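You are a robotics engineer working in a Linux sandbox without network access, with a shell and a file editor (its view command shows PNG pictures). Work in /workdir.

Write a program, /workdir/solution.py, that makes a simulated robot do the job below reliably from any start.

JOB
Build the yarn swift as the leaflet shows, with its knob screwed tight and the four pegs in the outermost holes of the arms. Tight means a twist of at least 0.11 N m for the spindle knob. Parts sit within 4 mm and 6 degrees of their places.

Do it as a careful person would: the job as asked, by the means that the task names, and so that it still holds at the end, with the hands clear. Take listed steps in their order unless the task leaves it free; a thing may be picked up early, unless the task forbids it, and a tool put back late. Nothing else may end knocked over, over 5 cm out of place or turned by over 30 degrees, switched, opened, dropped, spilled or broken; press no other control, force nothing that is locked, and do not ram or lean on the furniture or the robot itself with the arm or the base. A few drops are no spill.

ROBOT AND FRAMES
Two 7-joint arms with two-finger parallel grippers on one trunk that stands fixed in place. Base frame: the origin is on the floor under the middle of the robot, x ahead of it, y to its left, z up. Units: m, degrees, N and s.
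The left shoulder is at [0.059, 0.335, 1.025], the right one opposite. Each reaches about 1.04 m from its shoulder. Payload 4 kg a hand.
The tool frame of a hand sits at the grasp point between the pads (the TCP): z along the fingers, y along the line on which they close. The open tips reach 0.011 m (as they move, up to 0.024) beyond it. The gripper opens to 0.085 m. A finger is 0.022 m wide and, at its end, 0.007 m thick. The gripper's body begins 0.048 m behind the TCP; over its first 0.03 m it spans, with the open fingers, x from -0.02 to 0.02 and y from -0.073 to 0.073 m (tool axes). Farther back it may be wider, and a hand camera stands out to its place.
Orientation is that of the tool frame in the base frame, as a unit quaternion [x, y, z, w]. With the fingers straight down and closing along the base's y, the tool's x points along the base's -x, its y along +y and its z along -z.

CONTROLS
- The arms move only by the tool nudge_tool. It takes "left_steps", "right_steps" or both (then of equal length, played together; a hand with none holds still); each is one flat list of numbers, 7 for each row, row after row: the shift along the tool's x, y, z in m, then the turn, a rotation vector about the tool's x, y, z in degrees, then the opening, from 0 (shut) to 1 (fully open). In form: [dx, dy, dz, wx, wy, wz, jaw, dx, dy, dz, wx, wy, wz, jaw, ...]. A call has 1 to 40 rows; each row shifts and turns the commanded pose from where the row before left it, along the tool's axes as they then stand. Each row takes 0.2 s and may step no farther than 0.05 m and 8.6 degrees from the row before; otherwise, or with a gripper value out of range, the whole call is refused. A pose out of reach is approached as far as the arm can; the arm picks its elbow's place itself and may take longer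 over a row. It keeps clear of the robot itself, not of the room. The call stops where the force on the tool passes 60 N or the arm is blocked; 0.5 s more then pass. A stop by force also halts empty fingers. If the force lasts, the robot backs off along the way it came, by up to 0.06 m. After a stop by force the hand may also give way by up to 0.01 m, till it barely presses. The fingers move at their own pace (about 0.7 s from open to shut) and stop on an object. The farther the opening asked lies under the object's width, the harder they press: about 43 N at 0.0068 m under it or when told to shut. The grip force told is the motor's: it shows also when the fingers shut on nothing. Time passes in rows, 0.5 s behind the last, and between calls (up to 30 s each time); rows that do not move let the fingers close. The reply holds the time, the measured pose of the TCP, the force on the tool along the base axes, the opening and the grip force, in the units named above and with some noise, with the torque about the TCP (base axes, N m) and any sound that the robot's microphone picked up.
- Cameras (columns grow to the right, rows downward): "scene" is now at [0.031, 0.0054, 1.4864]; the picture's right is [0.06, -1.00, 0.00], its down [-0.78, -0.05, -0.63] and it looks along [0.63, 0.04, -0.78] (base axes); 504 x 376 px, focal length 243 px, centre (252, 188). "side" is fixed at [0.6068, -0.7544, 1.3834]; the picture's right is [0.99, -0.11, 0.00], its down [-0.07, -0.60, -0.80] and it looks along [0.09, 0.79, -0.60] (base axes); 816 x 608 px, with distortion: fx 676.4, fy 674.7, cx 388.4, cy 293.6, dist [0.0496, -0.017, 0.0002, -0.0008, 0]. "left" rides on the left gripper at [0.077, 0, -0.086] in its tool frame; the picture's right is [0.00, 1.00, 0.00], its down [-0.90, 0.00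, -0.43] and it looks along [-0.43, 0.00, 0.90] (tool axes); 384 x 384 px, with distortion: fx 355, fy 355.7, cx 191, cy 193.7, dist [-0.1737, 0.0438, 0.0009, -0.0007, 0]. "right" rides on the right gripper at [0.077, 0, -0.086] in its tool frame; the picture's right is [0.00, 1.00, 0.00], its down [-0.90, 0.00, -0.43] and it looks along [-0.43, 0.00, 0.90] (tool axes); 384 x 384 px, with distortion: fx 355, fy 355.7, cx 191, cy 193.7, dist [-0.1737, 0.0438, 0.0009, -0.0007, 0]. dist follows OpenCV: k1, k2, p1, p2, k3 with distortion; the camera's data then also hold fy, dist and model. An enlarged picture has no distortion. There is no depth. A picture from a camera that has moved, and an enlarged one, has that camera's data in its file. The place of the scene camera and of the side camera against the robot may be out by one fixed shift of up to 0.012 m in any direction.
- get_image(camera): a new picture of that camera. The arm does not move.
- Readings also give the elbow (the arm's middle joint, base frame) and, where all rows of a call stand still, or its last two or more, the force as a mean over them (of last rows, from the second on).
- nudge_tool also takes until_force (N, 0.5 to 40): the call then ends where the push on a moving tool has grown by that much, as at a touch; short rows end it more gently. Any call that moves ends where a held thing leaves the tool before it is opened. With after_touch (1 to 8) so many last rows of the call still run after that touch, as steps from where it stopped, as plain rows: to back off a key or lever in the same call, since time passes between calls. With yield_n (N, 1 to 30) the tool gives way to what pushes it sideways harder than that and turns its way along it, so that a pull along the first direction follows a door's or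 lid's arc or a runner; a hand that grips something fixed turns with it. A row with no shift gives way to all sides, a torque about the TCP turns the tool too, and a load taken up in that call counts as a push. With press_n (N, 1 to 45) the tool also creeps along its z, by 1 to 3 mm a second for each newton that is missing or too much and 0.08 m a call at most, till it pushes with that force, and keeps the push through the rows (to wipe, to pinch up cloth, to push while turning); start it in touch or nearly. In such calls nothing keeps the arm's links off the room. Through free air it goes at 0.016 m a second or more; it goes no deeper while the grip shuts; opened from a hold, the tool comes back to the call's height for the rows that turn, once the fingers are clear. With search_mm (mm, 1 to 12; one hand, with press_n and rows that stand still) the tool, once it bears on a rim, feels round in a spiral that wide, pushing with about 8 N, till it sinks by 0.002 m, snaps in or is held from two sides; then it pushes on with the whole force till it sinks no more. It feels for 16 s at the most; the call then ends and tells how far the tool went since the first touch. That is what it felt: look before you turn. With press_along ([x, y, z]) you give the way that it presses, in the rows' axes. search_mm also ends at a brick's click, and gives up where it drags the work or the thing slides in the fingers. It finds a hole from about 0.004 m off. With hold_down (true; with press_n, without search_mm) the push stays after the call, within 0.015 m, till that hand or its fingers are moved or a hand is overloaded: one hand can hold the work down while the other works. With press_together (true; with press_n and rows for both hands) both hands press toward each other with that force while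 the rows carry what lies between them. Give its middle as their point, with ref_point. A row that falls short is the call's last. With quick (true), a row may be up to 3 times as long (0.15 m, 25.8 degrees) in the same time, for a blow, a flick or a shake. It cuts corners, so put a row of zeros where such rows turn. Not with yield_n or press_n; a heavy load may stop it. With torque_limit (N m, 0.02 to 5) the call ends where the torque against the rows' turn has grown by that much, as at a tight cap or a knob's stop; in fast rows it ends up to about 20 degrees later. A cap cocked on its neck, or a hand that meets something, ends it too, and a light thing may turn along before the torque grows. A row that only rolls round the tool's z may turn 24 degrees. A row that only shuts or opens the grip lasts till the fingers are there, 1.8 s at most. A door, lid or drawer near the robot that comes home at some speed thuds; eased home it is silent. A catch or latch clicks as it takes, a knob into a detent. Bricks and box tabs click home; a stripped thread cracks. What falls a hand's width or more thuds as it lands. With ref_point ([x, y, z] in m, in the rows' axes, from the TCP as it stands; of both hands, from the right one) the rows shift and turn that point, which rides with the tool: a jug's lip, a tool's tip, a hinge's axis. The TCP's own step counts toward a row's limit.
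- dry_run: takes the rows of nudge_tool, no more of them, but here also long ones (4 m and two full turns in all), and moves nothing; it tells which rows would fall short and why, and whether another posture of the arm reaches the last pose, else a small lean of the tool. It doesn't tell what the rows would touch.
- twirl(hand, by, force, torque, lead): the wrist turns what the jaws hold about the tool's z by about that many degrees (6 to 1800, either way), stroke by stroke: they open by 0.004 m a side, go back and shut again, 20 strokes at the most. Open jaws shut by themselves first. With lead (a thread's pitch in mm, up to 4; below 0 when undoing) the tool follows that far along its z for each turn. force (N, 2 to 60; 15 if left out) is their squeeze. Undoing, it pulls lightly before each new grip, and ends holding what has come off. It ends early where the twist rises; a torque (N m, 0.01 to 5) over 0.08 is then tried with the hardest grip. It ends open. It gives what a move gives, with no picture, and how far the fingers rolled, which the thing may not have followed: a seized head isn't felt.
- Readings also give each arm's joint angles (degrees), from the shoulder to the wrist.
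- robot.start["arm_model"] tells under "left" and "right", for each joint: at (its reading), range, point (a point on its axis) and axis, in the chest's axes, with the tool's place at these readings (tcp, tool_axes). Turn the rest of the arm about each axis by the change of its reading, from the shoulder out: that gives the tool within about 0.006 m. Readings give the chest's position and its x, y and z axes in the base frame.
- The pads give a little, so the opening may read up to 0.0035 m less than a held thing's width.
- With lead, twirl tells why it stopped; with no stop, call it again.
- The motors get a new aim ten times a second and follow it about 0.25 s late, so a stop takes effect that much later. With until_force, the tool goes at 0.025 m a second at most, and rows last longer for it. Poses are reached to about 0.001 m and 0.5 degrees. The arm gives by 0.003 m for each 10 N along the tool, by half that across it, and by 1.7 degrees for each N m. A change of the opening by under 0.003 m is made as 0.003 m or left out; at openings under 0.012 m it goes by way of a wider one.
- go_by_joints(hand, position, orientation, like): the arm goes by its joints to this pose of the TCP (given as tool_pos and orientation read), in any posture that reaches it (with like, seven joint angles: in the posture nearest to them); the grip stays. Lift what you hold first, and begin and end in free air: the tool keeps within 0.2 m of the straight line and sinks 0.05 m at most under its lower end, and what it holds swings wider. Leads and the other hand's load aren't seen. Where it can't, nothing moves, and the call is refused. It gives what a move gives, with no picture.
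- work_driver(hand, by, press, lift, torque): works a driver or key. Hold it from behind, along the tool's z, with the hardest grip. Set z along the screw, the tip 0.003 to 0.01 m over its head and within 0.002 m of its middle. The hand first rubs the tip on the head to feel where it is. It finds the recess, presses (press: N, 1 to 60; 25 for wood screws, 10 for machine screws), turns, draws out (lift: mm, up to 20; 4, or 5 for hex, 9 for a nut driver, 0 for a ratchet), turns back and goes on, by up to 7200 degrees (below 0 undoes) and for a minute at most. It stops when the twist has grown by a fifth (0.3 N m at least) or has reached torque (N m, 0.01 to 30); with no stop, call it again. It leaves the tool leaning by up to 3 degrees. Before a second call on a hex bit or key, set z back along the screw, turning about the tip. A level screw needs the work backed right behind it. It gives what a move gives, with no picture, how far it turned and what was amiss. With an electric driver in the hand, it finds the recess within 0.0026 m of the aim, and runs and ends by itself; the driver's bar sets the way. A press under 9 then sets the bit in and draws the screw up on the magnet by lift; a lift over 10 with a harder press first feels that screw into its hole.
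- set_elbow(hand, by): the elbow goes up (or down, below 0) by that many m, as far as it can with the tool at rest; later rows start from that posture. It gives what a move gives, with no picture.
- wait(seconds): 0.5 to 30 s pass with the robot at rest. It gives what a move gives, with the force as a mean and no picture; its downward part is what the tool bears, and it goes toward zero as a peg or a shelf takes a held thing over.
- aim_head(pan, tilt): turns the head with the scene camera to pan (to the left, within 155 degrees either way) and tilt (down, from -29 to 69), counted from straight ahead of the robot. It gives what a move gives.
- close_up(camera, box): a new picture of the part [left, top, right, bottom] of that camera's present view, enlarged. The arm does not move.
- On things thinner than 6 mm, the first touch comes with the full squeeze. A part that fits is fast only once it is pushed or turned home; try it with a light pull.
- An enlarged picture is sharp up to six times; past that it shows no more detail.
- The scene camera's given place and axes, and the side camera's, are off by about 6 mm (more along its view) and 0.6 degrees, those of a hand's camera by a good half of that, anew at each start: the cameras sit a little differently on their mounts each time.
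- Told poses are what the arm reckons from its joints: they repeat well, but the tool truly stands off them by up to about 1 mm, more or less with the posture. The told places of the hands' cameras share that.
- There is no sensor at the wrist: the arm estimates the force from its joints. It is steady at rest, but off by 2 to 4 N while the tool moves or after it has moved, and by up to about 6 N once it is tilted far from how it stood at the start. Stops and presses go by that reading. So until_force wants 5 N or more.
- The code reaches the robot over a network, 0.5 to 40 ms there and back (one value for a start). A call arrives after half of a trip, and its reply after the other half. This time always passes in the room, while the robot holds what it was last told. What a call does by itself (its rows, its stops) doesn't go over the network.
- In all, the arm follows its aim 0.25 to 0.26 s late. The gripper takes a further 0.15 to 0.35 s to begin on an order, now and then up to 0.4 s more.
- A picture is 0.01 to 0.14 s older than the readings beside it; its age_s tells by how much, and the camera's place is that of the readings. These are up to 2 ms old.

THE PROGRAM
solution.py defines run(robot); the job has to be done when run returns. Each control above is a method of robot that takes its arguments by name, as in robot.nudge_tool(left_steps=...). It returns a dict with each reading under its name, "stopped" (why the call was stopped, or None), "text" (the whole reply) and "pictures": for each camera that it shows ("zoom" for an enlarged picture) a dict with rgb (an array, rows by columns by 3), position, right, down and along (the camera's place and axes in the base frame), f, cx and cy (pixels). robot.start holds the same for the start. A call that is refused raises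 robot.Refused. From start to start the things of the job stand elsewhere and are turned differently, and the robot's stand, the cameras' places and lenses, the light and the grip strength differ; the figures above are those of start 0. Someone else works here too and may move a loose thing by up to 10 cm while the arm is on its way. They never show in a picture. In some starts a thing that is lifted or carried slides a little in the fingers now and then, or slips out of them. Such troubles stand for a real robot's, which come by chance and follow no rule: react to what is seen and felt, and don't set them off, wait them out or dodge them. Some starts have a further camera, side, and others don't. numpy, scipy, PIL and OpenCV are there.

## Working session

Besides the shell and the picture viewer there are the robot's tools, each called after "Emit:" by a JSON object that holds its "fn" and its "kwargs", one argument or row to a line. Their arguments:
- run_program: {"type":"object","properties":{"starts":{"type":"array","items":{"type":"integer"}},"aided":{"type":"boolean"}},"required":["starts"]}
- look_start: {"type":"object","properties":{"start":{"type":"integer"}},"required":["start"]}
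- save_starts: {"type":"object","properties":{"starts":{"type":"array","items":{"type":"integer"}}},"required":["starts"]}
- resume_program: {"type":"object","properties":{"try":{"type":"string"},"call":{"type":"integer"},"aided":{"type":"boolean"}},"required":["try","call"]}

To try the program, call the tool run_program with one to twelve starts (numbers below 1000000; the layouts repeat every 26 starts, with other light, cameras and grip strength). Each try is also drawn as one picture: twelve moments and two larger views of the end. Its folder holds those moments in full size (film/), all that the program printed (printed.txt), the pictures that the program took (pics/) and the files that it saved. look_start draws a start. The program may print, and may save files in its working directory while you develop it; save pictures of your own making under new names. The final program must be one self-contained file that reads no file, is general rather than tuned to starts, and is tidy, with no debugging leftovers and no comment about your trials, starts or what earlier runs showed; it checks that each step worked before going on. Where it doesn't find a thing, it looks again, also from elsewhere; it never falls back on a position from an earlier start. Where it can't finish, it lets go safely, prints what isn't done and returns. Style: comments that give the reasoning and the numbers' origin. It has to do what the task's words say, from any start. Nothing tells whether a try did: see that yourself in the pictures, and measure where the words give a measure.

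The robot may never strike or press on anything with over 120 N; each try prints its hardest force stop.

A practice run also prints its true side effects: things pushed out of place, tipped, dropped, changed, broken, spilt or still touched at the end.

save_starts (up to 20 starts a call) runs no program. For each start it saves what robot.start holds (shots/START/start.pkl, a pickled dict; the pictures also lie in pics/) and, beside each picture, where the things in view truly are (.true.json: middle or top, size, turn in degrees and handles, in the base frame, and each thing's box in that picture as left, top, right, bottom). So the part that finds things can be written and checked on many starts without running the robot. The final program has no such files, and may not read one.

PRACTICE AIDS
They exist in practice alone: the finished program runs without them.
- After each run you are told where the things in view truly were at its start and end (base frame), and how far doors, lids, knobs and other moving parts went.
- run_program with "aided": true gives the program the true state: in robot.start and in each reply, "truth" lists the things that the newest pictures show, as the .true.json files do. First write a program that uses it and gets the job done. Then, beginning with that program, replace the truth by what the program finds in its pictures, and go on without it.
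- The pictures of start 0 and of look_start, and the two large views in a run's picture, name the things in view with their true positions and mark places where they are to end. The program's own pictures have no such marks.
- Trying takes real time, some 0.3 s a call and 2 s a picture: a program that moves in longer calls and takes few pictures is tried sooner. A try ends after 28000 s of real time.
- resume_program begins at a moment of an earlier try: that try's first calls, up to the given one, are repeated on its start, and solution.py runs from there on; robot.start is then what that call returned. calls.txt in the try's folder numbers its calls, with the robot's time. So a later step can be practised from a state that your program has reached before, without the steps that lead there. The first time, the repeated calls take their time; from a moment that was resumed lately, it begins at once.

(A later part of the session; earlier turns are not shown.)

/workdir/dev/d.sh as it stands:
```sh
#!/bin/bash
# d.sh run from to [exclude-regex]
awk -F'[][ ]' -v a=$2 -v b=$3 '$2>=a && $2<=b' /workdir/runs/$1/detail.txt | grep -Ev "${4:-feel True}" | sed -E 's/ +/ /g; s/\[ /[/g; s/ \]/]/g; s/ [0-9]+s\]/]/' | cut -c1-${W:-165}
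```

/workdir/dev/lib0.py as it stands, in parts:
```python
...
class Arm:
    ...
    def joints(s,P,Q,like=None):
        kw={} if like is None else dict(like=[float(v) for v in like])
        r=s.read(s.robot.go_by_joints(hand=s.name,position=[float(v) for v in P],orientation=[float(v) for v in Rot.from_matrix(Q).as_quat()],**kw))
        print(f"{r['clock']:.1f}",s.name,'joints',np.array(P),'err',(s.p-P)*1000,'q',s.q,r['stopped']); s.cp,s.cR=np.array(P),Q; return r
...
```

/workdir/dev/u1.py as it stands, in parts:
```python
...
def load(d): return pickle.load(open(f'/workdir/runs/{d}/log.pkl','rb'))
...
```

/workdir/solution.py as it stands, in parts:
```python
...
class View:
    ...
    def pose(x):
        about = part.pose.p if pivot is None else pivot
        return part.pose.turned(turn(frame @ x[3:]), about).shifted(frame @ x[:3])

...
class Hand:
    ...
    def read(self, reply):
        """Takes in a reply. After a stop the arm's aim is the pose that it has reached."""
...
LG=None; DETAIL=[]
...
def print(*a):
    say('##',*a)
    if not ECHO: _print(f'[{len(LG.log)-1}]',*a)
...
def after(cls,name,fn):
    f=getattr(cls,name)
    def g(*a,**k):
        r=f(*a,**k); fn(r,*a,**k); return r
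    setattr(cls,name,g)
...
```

View /workdir/pics/m.png

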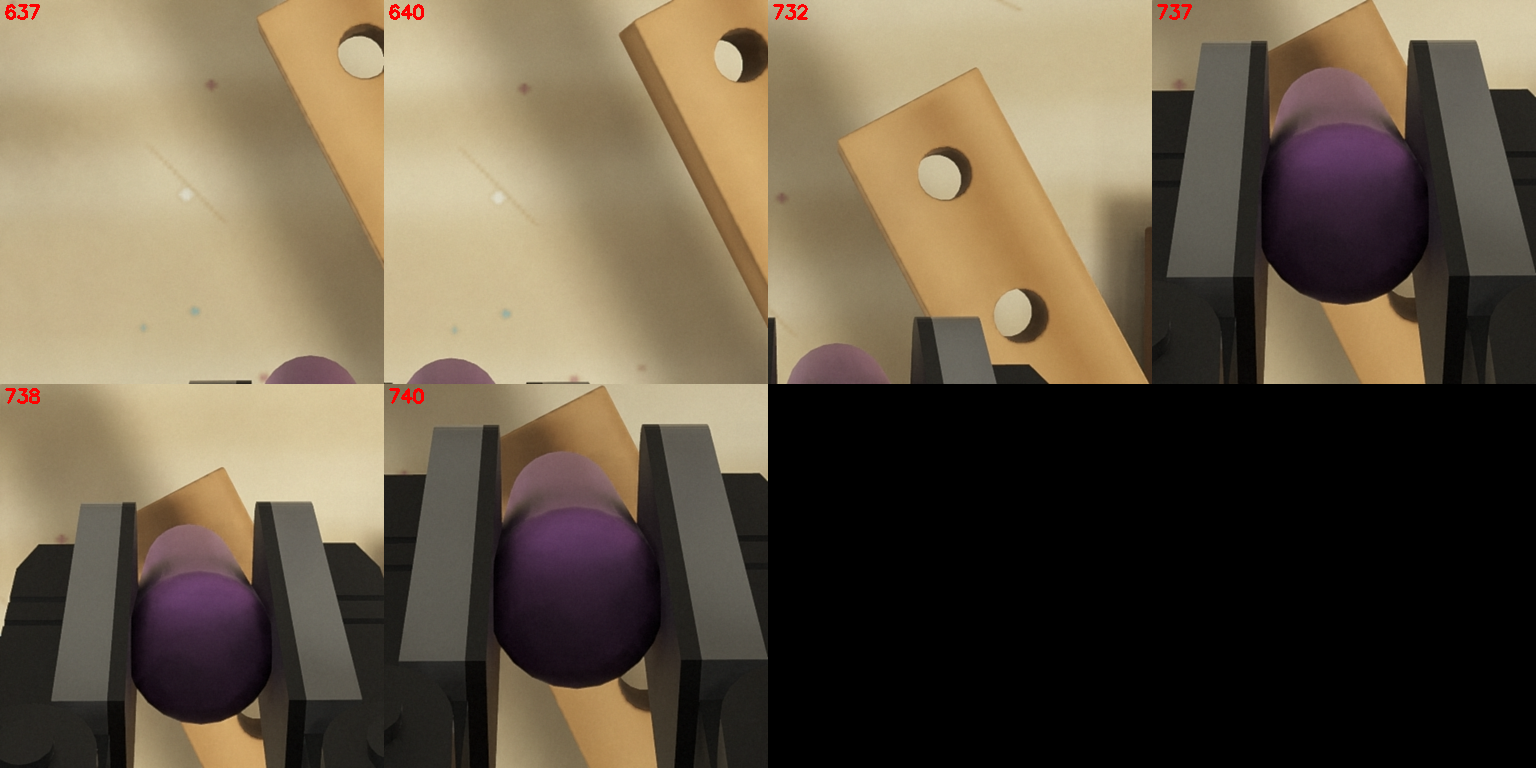

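```bash
cd /workdir && cat > dev/replay.py <<'EOF'
# replay.py run hookfile : runs the run's own solution.py offline on its log with extra hooks
import sys,io,contextlib
d=sys.argv[1]; src=open(f'/workdir/runs/{d}/solution.py').read()
g={'__name__':'sol'}
exec(compile(src+f"\nREPLAY='/workdir/runs/{d}/log.pkl'; UPTO=10**9\n"+open(sys.argv[2]).read(),'sol','exec'),g)
try: g['run'](None)
except SystemExit as e: print(e)
EOF
cat > dev/h1.py <<'EOF'
def rep(r,h,*w,**k):
    n=len(LG.log)-1; off=(h.pose.p-h.aim.p)*1000
    if h.name=='left' and n<760 and (abs(off).max()>0.9 or n>545): _print(n,h.exact,off.round(1),h.joints.round(),end=' | ') if n%3==0 or n<600 else None
    if n==742: _print('\n',[(p.p*1000).round() for p in w]); raise SystemExit
after(Hand,'move',rep)
after(Hand,'swing',lambda r,h,g,l: h.name=='left' and _print('swing',len(LG.log)-1,((h.pose.p-h.aim.p)*1000).round(1),end=' | '))
EOF
timeout 550 python3 dev/replay.py 021_start6 dev/h1.py | sed 's/  */ /g' | cut -c1-3500
```

```text
swing 1 [-0.1 0. -0.2] | swing 104 [ 0.3 0.1 -0.1] | swing 264 [-0.2 0. -0.4] | 420 True [ 1. -0.6 -0.8] [ 36. 15. 2. 109. 23. 37. -50.] | 422 True [ 1.2 -0.2 -0.8] [ 41. 19. 2. 103. 24. 41. -56.] | 462 True [1.3 0.6 0.5] [ 27. 39. 8. 68. 5. 50. -24.] | 464 True [1.3 0.7 0.6] [ 31. 42. 9. 62. 6. 53. -28.] | 549 True [ 0.8 -0.2 -0.5] [ 36. 15. 3. 109. 22. 37. -50.] | 551 True [ 1.4 -0.1 -0.6] [ 42. 18. 2. 104. 24. 41. -56.] | 554 True [1.3 1. 0.4] [ 21. 39. -2. 68. 14. 50. -29.] | 556 True [1. 0.7 0. ] [ 27. 42. -0. 62. 14. 54. -33.] | 559 True [-0.2 -0.4 0.8] [-15. 14. -6. 98. -4. 42. 12.] | 571 True [0.9 0.1 0.2] [ 25. 34. -1. 68. 14. 56. -32.] | 576 True [1.5 0.9 0.4] [ 17. 45. -4. 60. 12. 55. -25.] | 578 True [1.5 1. 0.7] [ 21. 48. -3. 58. 13. 55. -29.] | 582 True [1.5 0.9 0.7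] [ 21. 48. -3. 58. 13. 55. -29.] | 583 True [1.7 0.9 0.8] [ 22. 50. -2. 62. 13. 48. -30.] | 586 True [1.4 0.9 0.4] [ 21. 48. -2. 58. 13. 53. -29.] | 588 True [1.6 1.3 0.5] [ 22. 48. -2. 60. 13. 52. -29.] | 589 True [1.4 0.9 0.2] [ 26. 45. -1. 66. 14. 50. -34.] | 592 True [1.6 1.1 0.5] [ 22. 42. -2. 71. 14. 47. -30.] | 595 True [1.3 1. 0.3] [ 22. 49. -1. 61. 13. 50. -30.] | 596 True [1.3 1.1 0.6] [ 22. 49. -1. 61. 13. 50. -30.] | 597 True [1.4 0.6 0.4] [ 22. 50. -1. 62. 13. 49. -30.] | 600 True [1.6 0.9 0.9] [ 22. 50. -1. 62. 13. 48. -30.] | 603 True [1.5 1. 0.1] [ 22. 48. -2. 58. 12. 54. -29.] | 606 True [1.7 0.6 0.4] [ 27. 42. -0. 61. 14. 54. -33.] | [608] peg: it is not on its seat
609 True [1. 0.2 0.2] [ 28. 36. -0. 64. 14. 58. -34.] | 612 True [-0.5 -0. 0.2] [-15. 15. -6. 98. -4. 42. 11.] | 630 True [1.6 1.1 0.7] [ 22. 50. 0. 62. 11. 48. -29.] | 633 True [1.8 0.6 0.5] [ 22. 48. -0. 59. 11. 53. -28.] | 636 True [1.9 0.9 0.4] [ 26. 45. -0. 66. 13. 50. -33.] | 639 True [1.5 0.8 0.3] [ 22. 43. -1. 70. 13. 47. -29.] | [641] peg: the swift is no longer where it was
645 True [ 1.7 0.7 -0.1] [ 21. 39. 2. 97. 15. 24. -32.] | 648 True [1.3 0.6 0. ] [ 20. 36. 1. 95. 14. 29. -31.] | 660 True [1.3 0.9 0.6] [ 29. 48. 0. 51. 14. 60. -33.] | 663 True [ 0.7 -0.2 0.1] [ 21. 20. -0. 90. 13. 47. -28.] | 675 True [1.3 0.2 0.4] [ -8. 47. -24. 89. -1. 33. 55.] | 678 True [1.5 0.4 0.7] [ -9. 43. -24. 87. -2. 38. 54.] | 681 True [1.7 0.9 0.3] [ 26. 47. 3. 61. 2. 50. -10.] | 684 True [2.2 0.9 0.5] [21. 46. 2. 63. 1. 49. -6.] | 687 True [1.5 1. 0.6] [23. 53. 2. 52. 1. 53. -7.] | 696 True [1.4 0.4 0.9] [ 28. 44. 10. 58. 4. 54. -25.] | [700] peg: it is not on its seat
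711 True [1.5 0.8 0.4] [ 32. 48. 10. 51. 5. 59. -29.] | 717 True [1.5 1.1 0.6] [ 30. 50. 10. 57. 5. 48. -28.] | 735 True [1.4 1.2 0.9] [ 31. 51. 11. 60. 6. 44. -30.] | [740] peg: it does not go down to its seat
[742] sound thud, thud, thud

 [array([768., 61., 950.]), array([768., 61., 950.]), array([695., 155., 950.]), array([695., 155., 950.]), array([695., 155., 855.])]
calls 743 clock 1183.9 cpu 76
```

```bash
cd /workdir/dev && cat >> u1.py <<'EOF'
def truth(log,c,name):
    t=log[c][2]['truth']; t=t['things'] if isinstance(t,dict) else t
    return [(x['centre'],x['yaw'],x['tilt']) for x in t if name in x['name']]
EOF
python3 - <<'EOF'
from u1 import *
log=load('021_start6')
for c in (732,737,738,740,743): print(c,truth(log,c,'arm')[:2],truth(log,c,'foot')[:1],truth(log,c,'peg')[:3])
log=load('021_start0')
c=max(i for i,l in enumerate(log) if l[0]=='twirl'); print(log[c][2]['text'][:300]); 
while log[c][0]!='close_up': c+=1
t=log[c][2]['truth']; print(type(t), [x for x in (t['things'] if isinstance(t,dict) else t) if 'knob' in x['name']], t.keys() if isinstance(t,dict) else '')
EOF
cd ..; dev/d.sh 021_start9 95 125 | head -20; dev/d.sh 021_start9 250 275 "xx"| head -12; grep -h "twirl" runs/021_start*/detail.txt | cut -c1-60 | tr '\n' ';'
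```

```text
732 [([0.637, -0.01, 0.809], -62.0, 0), ([0.637, -0.01, 0.809], 28.0, 179)] [([0.636, -0.011, 0.789], 89.0, 0)] [([0.563, 0.126, 0.847], 152.0, 0), ([0.736, 0.083, 0.884], -29.0, 0), ([0.501, -0.094, 0.854], -17.0, 16)]
737 [([0.637, -0.01, 0.809], -62.0, 0), ([0.637, -0.011, 0.809], 28.0, 178)] [([0.636, -0.011, 0.789], 89.0, 0)] [([0.563, 0.126, 0.847], 152.0, 0), ([0.775, 0.063, 0.858], -29.0, 0), ([0.503, -0.094, 0.861], -17.0, 16)]
738 [([0.637, -0.01, 0.809], -62.0, 0), ([0.637, -0.011, 0.809], 28.0, 178)] [([0.636, -0.011, 0.789], 89.0, 0)] [([0.563, 0.126, 0.847], 152.0, 0), ([0.775, 0.063, 0.858], -29.0, 0), ([0.503, -0.094, 0.86], -17.0, 16)]
740 [([0.637, -0.01, 0.809], -62.0, 0), ([0.637, -0.011, 0.81], 28.0, 176)] [([0.637, -0.011, 0.789], 89.0, 0)] [([0.565, 0.127, 0.848], 152.0, 0), ([0.776, 0.062, 0.852], -29.0, 1), ([0.504, -0.092, 0.866], -18.0, 15)]
743 [([0.643, -0.01, 0.809], -60.0, 0), ([0.642, -0.01, 0.809], 30.0, 180)] [([0.642, -0.01, 0.789], 89.0, 0)] [([0.153, 0.409, 0.008], 95.0, 90), ([0.702, 0.157, 0.814], -29.0, 0), ([0.201, -0.003, 0.054], 83.0, 90)]
clock: 673.5
left_tool_pos: [0.5799, 0.3999, 1.0302]
left_orientation: [0.977, 0.001, 0.215, -0.001]
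left_force: [-0.4, -0.8, 1.3]
left_mean force: [-0.32, -0.83, 1.3]
left_moment: [0.33, -0.18, 0.06]
left_opening: 0.0459
left_grip_force: 0.0
left_joint angles: [7.9, 14.9, 23.3, 98.7, -16.2, 44.2, 2
<class 'list'> [{'name': 'spindle knob', 'centre': [0.632, -0.031, 0.836], 'size': [0.03, 0.03, 0.022], 'yaw': -16.0, 'tilt': 0, 'foot_top_z': [0.825, 0.847]}] 
[97] hold cross foot [634.3 -28.5 830.4] tilt 0.2 q 0.74 yaw -0.1 | err [0.3 -0.5 -0.6] tilt 0 yaw 0.0 in hand [33.56 -0.03 32.87]
[98] stop: stopped in row 22 (left hand): the force on the tool changed by as muc
[98] feel False [0.3 0.2 21.3] F [-1.1, 1.2, -2.3]
[99] hold cross foot [634. -28.8 772.7] tilt 0.4 q 0.79 yaw -0.0 | err [-1. 0.2 -0.3] tilt 0 yaw 0.0 in hand [32.8 -0.01 32.54]
[100] search [0.0026, 0.0024, -0.0015]
[101] hold cross foot [636.5 -27.2 751.4] tilt 0.2 q 0.80 yaw -0.1 | err [-0.5 -0.2 -0.6] tilt 0 yaw 0.0 in hand [32.88 0.07 31.38]
[111] inspect cross foot [637.2 -26.4 751.9] tilt 0.0 q 0.72 yaw -180.0 | err [0.2 -0.4 -0.1] tilt 0 yaw 0.0
[111] == confirm cross foot False
[111] ## cross foot: it is not on its seat
[116] stock crov637,-26(0.29) arm704,245 armv724,320 spa566,-357(0.72) was735,-386 was795,-386 kno673,-386 peg729,-306 peg672,-307 peg614,-308 peg786,-306
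[119] swift spindle foot [636.9 -26.6 751.2] tilt 0.0 q 1.00 yaw 89.9 | err [-0.1 0.4 -0.8] tilt 0 yaw -90.0
[124] inspect cross foot [637.1 -26.4 751.7] tilt 0.0 q 0.86 yaw -179.9 | err [0.1 -0.4 -0.3] tilt 0 yaw 0.0
[124] == confirm cross foot True
[254] plan arm [701.5 310.3 755.] tilt 0.0 q 0.92 yaw 1.8 | err [-0.5 0.3 0.] tilt 180 yaw 2.0 ('left', 2, 22, 0.05, '->', 45, 22)
[257] feel True [0.1 0.3 -0.7] F [-0.7, -0.4, -0.8]
[260] stop: stopped in row 5 (left hand): the held thing left the tool; the comman
[260] ## arm: it slipped out of the fingers
[268] stock armv702,311 was795,-387 kno671,-386 peg730,-305 peg672,-305 peg787,-306 peg614,-305
[272] swift spindle foot [637.4 -26.5 752.5] tilt 0.0 q 1.00 yaw 90.0 | err [0.4 -0.5 0.5] tilt 0 yaw -90.0 arm [638. -25.9 809.3] tilt 0.0 q 0.89 yaw 134.8 | err [1
[360 548s]   twirl 870.0 [632.7 -31.  863.6] 0.0443;[361 608s]   twirl 720.0 [632.6 -31.4 861.2] 0.0443;[362 674s]   twirl 553.0 [633.4 -31.9 860.8] 0.0443;[387 606s]   twirl 900.0 [637.4  46.9 862.7] 0.0444;[388 667s]   twirl 740.0 [633.7  47.2 861.3] 0.0444;[389 721s]   twirl 502.0 [632.5  48.  859.7] 0.0444;[376 588s]   twirl 870.0 [639.6 -27.1 861.3] 0.0445;[377 649s]   twirl 720.0 [639.6 -27.  860. ] 0.0445;[378 712s]   twirl 543.0 [639.6 -27.1 859.6] 0.0445;[374 576s]   twirl 870.0 [632.9 -26.1 861.4] 0.0443;[375 649s]   twirl 900.0 [633.7 -25.5 858.8] 0.0443;[376 700s]   twirl 389.0 [632.2 -26.1 859. ] 0.0448;[368 581s]   twirl 870.0 [635.7 -12.2 863.4] 0.0444;[369 641s]   twirl 710.0 [635.  -12.6 861.5] 0.0448;[370 705s]   twirl 579.0 [636.3 -12.2 860.2] 0.0448;[411 632s]   twirl 870.0 [638.1 -26.4 861.9] 0.0445;[412 693s]   twirl 720.0 [637.4 -27.1 861.3] 0.0445;[413 758s]   twirl 568.0 [636.9 -27.1 859.8] 0.0447;
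```

```bash
cd /workdir && wc -l src/*.py dev/*.py dev/*.sh && cat src/a_parts.py
```

```text
   333 src/a_parts.py
   288 src/b_vision.py
   180 src/c_hand.py
    87 src/d_table.py
   295 src/e_handler.py
   303 src/f_builder.py
    14 dev/data.py
    76 dev/dbg.py
    21 dev/e1.py
    33 dev/e2.py
    33 dev/e3.py
    14 dev/e4.py
    24 dev/e5.py
    15 dev/e6.py
    18 dev/e7.py
    64 dev/e8.py
    29 dev/e9.py
     6 dev/h1.py
    15 dev/lay.py
    69 dev/lib0.py
    12 dev/mont.py
     7 dev/replay.py
    20 dev/show.py
  1486 dev/sol.py
    25 dev/t1.py
    17 dev/t10.py
     2 dev/t11.py
    21 dev/t12.py
    17 dev/t13.py
    21 dev/t14.py
    26 dev/t2.py
    51 dev/t3.py
    51 dev/t3b.py
    26 dev/t4.py
    11 dev/t5.py
    29 dev/t6.py
    19 dev/t7.py
    25 dev/t8.py
     6 dev/t9.py
    27 dev/u1.py
    21 dev/u2.py
    29 dev/u3.py
    80 dev/v0.py
    80 dev/v0b.py
     6 dev/viz.py
    37 dev/x1.py
     3 dev/build.sh
     3 dev/d.sh
     2 dev/last.sh
  4077 total
"""Builds the yarn swift in the order of its leaflet.

Spindle foot, cross foot, spacer, washer, arm with its notch up, arm with its notch down, washer,
knob, four pegs. Every part goes through the same round: find it by its colour from above, fit a
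model of its edges to closer pictures, grip it where the hand has room, measure how it lies in the
fingers, and measure its place on the swift with the same camera, so that the camera's errors
cancel. Lengths are in metres and angles in degrees.
"""
import functools
import itertools

import cv2
import numpy as np
from scipy.spatial import cKDTree
from scipy.spatial.transform import Rotation

X, Y, Z = np.eye(3)
TABLE = 0.74    # height at which the search for parts begins; each part's own is then measured
BOARD = 0.006    # thickness of the two boards that the parts are laid out on


class Trouble(Exception):
    """A step did not work out; it may be tried again."""


# ---------------------------------------------------------------------------------- geometry

def turn(vector):
    return Rotation.from_rotvec(vector, degrees=True).as_matrix()


def turn_vector(matrix):
    return Rotation.from_matrix(matrix).as_rotvec(degrees=True)


def norm(vectors):
    return np.linalg.norm(vectors, axis=-1)


def unit(vectors):
    return vectors / (norm(vectors)[..., None] + 1e-12)


def wrap(angle, period):
    return (angle + period / 2) % period - period / 2


def bearing(vector):
    return np.degrees(np.arctan2(vector[1], vector[0]))


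def heading(angle):
    return turn(angle * Z) @ X


def between(a, b):
    """The shortest turn that takes direction a to direction b."""
    axis = np.cross(a, b)
    return turn(unit(axis) * np.degrees(np.arctan2(norm(axis), a @ b)))


def tool_axes(azimuth, lean):
    """Fingers down, the camera's side facing azimuth, the fingertips leaning that way by lean."""
    return turn(azimuth * Z) @ turn(-lean * Y) @ np.diag([1.0, -1.0, -1.0])


class Pose:
    """A place p and axes R (as columns)."""

    def __init__(self, p, R=np.eye(3)):
        self.p, self.R = np.array(p, float), R

    def __mul__(self, other):
        return Pose(self.outer(other.p), self.R @ other.R)

    def inverse(self):
        return Pose(-self.p @ self.R, self.R.T)

    def outer(self, points):
        return np.asarray(points) @ self.R.T + self.p

    def inner(self, points):
        return (np.asarray(points) - self.p) @ self.R

    def shifted(self, by):
        return Pose(self.p + by, self.R)

    def turned(self, matrix, about):
        return Pose(about + matrix @ (self.p - about), matrix @ self.R)


def blend(a, b, share):
    """The pose part of the way from a to b."""
    return Pose(a.p + share * (b.p - a.p), a.R @ turn(share * turn_vector(a.R.T @ b.R)))


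def lattice(low, high, pitch):
    axes = [np.linspace(a, b, int(np.ceil((b - a) / pitch)) + 1) for a, b in zip(low, high)]
    return np.stack(np.meshgrid(*axes, indexing='ij'), -1).reshape(-1, len(axes))


# ------------------------------------------------------------------------------ edge models
# An edge sample is a row: point (3), tangent (3), whether it shows (0 or 1), and which side is
# the brighter one (+1 or -1, or 0 where that depends on the background).

def line(a, b, count, shows=True, side=0):
    a, b = np.array(a, float), np.array(b, float)
    points = a + (np.arange(count)[:, None] + 0.5) / count * (b - a)
    return np.column_stack([points, np.tile([*unit(b - a), shows, side], (count, 1))])


def spokes(count):
    angles = (np.arange(count) + 0.5) * 2 * np.pi / count
    return np.column_stack([np.cos(angles), np.sin(angles), np.zeros(count)])


def circle(centre, radius, count, shows=True):
    out = spokes(count)
    return np.column_stack([centre + radius * out, np.cross(Z, out), np.ones(count) * shows,
                            np.zeros(count)])


def rim(eye, height, up, radius, fillet, count):
    """The rim at the upper (up = 1) or lower end of a cylinder round the z axis.

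    A sharp rim shows unless both of its faces look away. A rounded one shows only as an outline,
    which lies one fillet radius off the fillet's centre line, square to the line of sight.
    """
    out = spokes(count)
    edges = circle((height - up * fillet) * Z, radius - fillet, count)
    sight = eye - edges[:, :3]
    cap, wall = up * sight[:, 2] > 0, (sight * out).sum(1) > fillet
    edges[:, 6] = cap != wall if fillet else cap | wall
    across = unit(np.cross(edges[:, 3:6], sight))
    edges[:, :3] += fillet * across * np.sign(across @ (up * Z) + (across * out).sum(1))[:, None]
    return edges


def bore(eye, x, low, high, radius, count):
    """Both mouths of a hole along z; the far one as far as it shows through the near one."""
    near, far = (high, low) if eye[2] > low else (low, high)
    mouth, back = circle([x, 0, near], radius, count), circle([x, 0, far], radius, count)
    through = back[:, :3] + (eye - back[:, :3]) * (near - far) / (eye[2] - far)
    back[:, 6] = norm(through[:, :2] - [x, 0]) < radius
    mouth[:, 6] = not low < eye[2] < high
    return np.vstack([mouth, back])


def flanks(eye, low, high, radius, count):
    """The two straight outlines of a cylinder round the z axis."""
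    distance = max(norm(eye[:2]), radius)
    half = np.degrees(np.arccos(radius / distance))
    feet = [radius * heading(bearing(eye) + s * half) for s in (1, -1)]
    return np.vstack([line(f + low * Z, f + high * Z, count, half > 20) for f in feet])


def placed(edges, pose):
    return np.column_stack([pose.outer(edges[:, :3]), edges[:, 3:6] @ pose.R.T, edges[:, 6:]])


# ------------------------------------------------------------------------------------ parts
# The sizes are those of the kit, measured in close pictures and by the gripper's opening.

class Bar:
    """A wooden bar: x along it, z toward the open side of the half lap in its middle."""
    HOLE = 0.0048
    tenon = 0.0

    def __init__(self, name, colour, length, width, height, holes=()):
        self.name, self.colour, self.holes = name, colour, holes
        self.length, self.width, self.height = length, width, height
        self.half = np.array([length, width, height]) / 2
        self.body = lattice(-self.half, self.half, 0.006)

    def edges(self, eye):
        a, b, c = self.half
        up = 1 if eye[2] > 0 else -1
        edges = []
        for s in (1, -1):
            # Where a side face is in sight, the outline is that face's far edge.
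            level = -up if s * eye[1] > b else up
            for end in (1, -1):
                edges.append(line([end * (b + 0.002), s * b, level * c],
                                  [end * (a - 0.002), s * b, level * c], int(a / 0.005)))
            middle = min(level * c, 0)
            edges.append(line([0.003 - b, s * b, middle], [b - 0.003, s * b, middle], 6))
            level = -up if s * eye[0] > a else up
            edges.append(line([s * a, 0.003 - b, level * c], [s * a, b - 0.003, level * c], 10))
            # The lap's shoulder, or the seam behind it: both are darker toward the middle.
            lap = s * (b + 0.0005)
            edges.append(line([lap, 0.003 - b, up * c], [lap, b - 0.003, up * c], 10 + 4 * up,
                              side=-s * up))
        for x in self.holes:
            edges.append(bore(eye, x, -c, c if x else 0, self.HOLE, 16 if x else 32))
        return np.vstack(edges)


class Round:
    """A turned part: z along its axis, upward as it is built in."""

    def __init__(self, name, colour, width, height, bore=0.0, fillet=0.0, tenon=0.0):
        self.name, self.colour, self.width, self.height = name, colour, width, height
        self.bore, self.fillet, self.tenon = bore, fillet, tenon
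        self.half = np.array([width, width, height]) / 2
        levels = lattice([-height / 2], [height / 2], 0.006) * Z
        self.body = (levels[:, None] + np.vstack([spokes(20), spokes(8) / 2]) * width / 2
                     ).reshape(-1, 3)

    def edges(self, eye):
        radius, _, c = self.half
        edges = [rim(eye, c, 1, radius, self.fillet, 48), rim(eye, -c, -1, radius, 0, 48),
                 flanks(eye, -c, c - self.fillet, radius, int(self.height / 0.004))]
        if self.bore:    # its mouths are chamfered by 0.6 mm
            edges += [bore(eye, 0, 0.0006 - c, c - 0.0006, self.bore, 20),
                      circle(np.sign(eye[2]) * c * Z, self.bore + 0.0006, 20, abs(eye[2]) > c)]
        if self.tenon:    # from steeply above, the shoulder hides it
            edges.append(flanks(eye, -c - self.tenon, -c - 0.004, 0.0045, 12))
            edges[-1][:, 6] *= eye[2] < 0.8 * norm(eye[:2])
        return np.vstack(edges)


class Tip:
    """The spindle's end: a flat of 6.2 mm, chamfered out to the 8 mm thread."""

    @staticmethod
    def edges(eye):
        return np.vstack([circle(0 * Z, 0.0031, 32), rim(eye, -0.002, 1, 0.004, 0.0002, 32)])


FOOT = Bar('spindle foot', 'dark wood', 0.26, 0.036, 0.024)
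CROSS = Bar('cross foot', 'dark wood', 0.26, 0.036, 0.024, holes=(0,))
ARM = Bar('arm', 'light wood', 0.34, 0.030, 0.018,
          holes=(0, 0.095, -0.095, 0.125, -0.125, 0.155, -0.155))
RACK = Bar('peg rack', 'light wood', 0.21, 0.030, 0.017)
SPACER = Round('spacer', 'dark wood', 0.034, 0.030, bore=0.0046)
WASHER = Round('washer', 'white', 0.032, 0.006, bore=0.0046)
KNOB = Round('knob', 'black', 0.030, 0.022, fillet=0.004)
PEG = Round('peg', 'purple', 0.016, 0.074, fillet=0.0036, tenon=0.016)
SPINDLE = 0.086    # the spindle's tip over the middle of its foot
KIT = {FOOT: 1, CROSS: 1, ARM: 2, SPACER: 1, WASHER: 2, KNOB: 1, PEG: 4}
FOOT.body = np.vstack([FOOT.body, lattice([-0.003, -0.003, 0], [0.003, 0.003, SPINDLE], 0.006)])


class Part:
    """A part as last seen. Its trust is the share of its edges that the picture bore out."""

    def __init__(self, kind, pose, trust=1.0):
        self.kind, self.pose, self.trust = kind, pose, trust

    @property
    def points(self):
        return self.pose.outer(self.kind.body)

    @property
    def yaw(self):
        return bearing(self.pose.R[:, 0])

    @property
    def flipped(self):
        return isinstance(self.kind, Bar) and self.pose.R[2, 2] < 0

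    @property
    def tilt(self):
        return np.degrees(np.arccos(min(abs(self.pose.R[2, 2]), 1)))

    def levelled(self):
        """The same, with a tilt taken out that is within the error of measuring it."""
        axis = self.pose.R[:, 2]
        level = self.pose.turned(between(axis, np.sign(axis[2]) * Z), self.pose.p)
        slight = self.tilt < min(6, np.degrees(0.003 / self.kind.half.max()))
        return Part(self.kind, level, self.trust) if slight else self


# ---------------------------------------------------------------------------------- gripper

CAMERA = Pose([0.077, 0, -0.086], turn(-25.5 * Y) @ turn(90 * Z))    # as stated, in the tool frame
WIDEST = 0.085
LET_GO = 0.016    # by how much the fingers open to let go of a part


def reach(opening):
    """How far the fingertips stand out beyond the TCP. They swing on links of 57 mm."""
    return 0.024 - 0.0572 + np.sqrt(0.0572 ** 2 - (opening / 2 - 0.006) ** 2)


def finger_boxes(opening):
    """Pad, its backing and the links of both fingers, as (low corner, high corner)."""
    w, e = opening / 2, reach(opening)
    one = np.array([[[-0.011, w, e - 0.0375], [0.011, w + 0.007, e]],
                    [[-0.011, w + 0.004, e - 0.0375], [0.011, w + 0.014, e - 0.009]],
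                    [[-0.02, w, e - 0.075], [0.02, w + 0.031, e - 0.036]]])
    return np.vstack([one, np.sort(one * [1, -1, 1], axis=1)])


# The gripper's body, the wrist with the box on its back, and the camera.
BODY_BOXES = np.array([[[-0.02, -0.073, -0.078], [0.02, 0.073, -0.048]],
                       [[-0.04, -0.066, -0.10], [0.04, 0.066, -0.07]],
                       [[-0.065, -0.05, -0.30], [0.06, 0.05, -0.10]],
                       [[0.05, -0.024, -0.125], [0.10, 0.024, -0.075]]])


def gripper_boxes(*openings):
    return np.vstack([*map(finger_boxes, openings), BODY_BOXES])


def lowest(tool, boxes):
    """The height of the lowest corner of boxes that ride on the tool."""
    return tool.p[2] + (boxes * tool.R[2]).min(1).sum(1).min()


def clearance(frame, boxes, points):
    """How near boxes that ride on a frame come to the points."""
    q = frame.inner(points)
    q = q[norm(q - q.clip(boxes.min((0, 1)), boxes.max((0, 1)))) < 0.03]
    return norm(q - q.clip(boxes[:, :1], boxes[:, 1:])).min(initial=0.03)


def pad_edges(opening):
    """What the hand's own camera sees of the pads: the grey side of each, and its far outline."""
    e = reach(opening)
    root, tip = e - 0.0375, e - 0.0037    # the rounded corners hide the last 3.7 mm
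    edges = []
    for s in (1, -1):
        face, inner, outer = s * (opening / 2 + np.array([0, 0.00155, 0.0066]))
        a, b = inner + s * 0.0008, outer - s * 0.0008
        edges += [line([0.011, inner, e - 0.007], [0.011, inner, root + 0.002], 20, side=s),
                  line([0.011, outer, e - 0.02], [0.011, outer, root + 0.004], 10, side=-s),
                  line([0.011, a, tip], [0.011, b, tip], 12),
                  line([0.011, a, root], [0.011, b, root], 8, side=s),
                  line([-0.011, face, e - 0.007], [-0.011, face, root + 0.001], 20, side=-s),
                  line([-0.011, face + s * 0.0005, root], [-0.011, face + s * 0.003, root], 8,
                       side=-s)]
    return np.vstack(edges)
```

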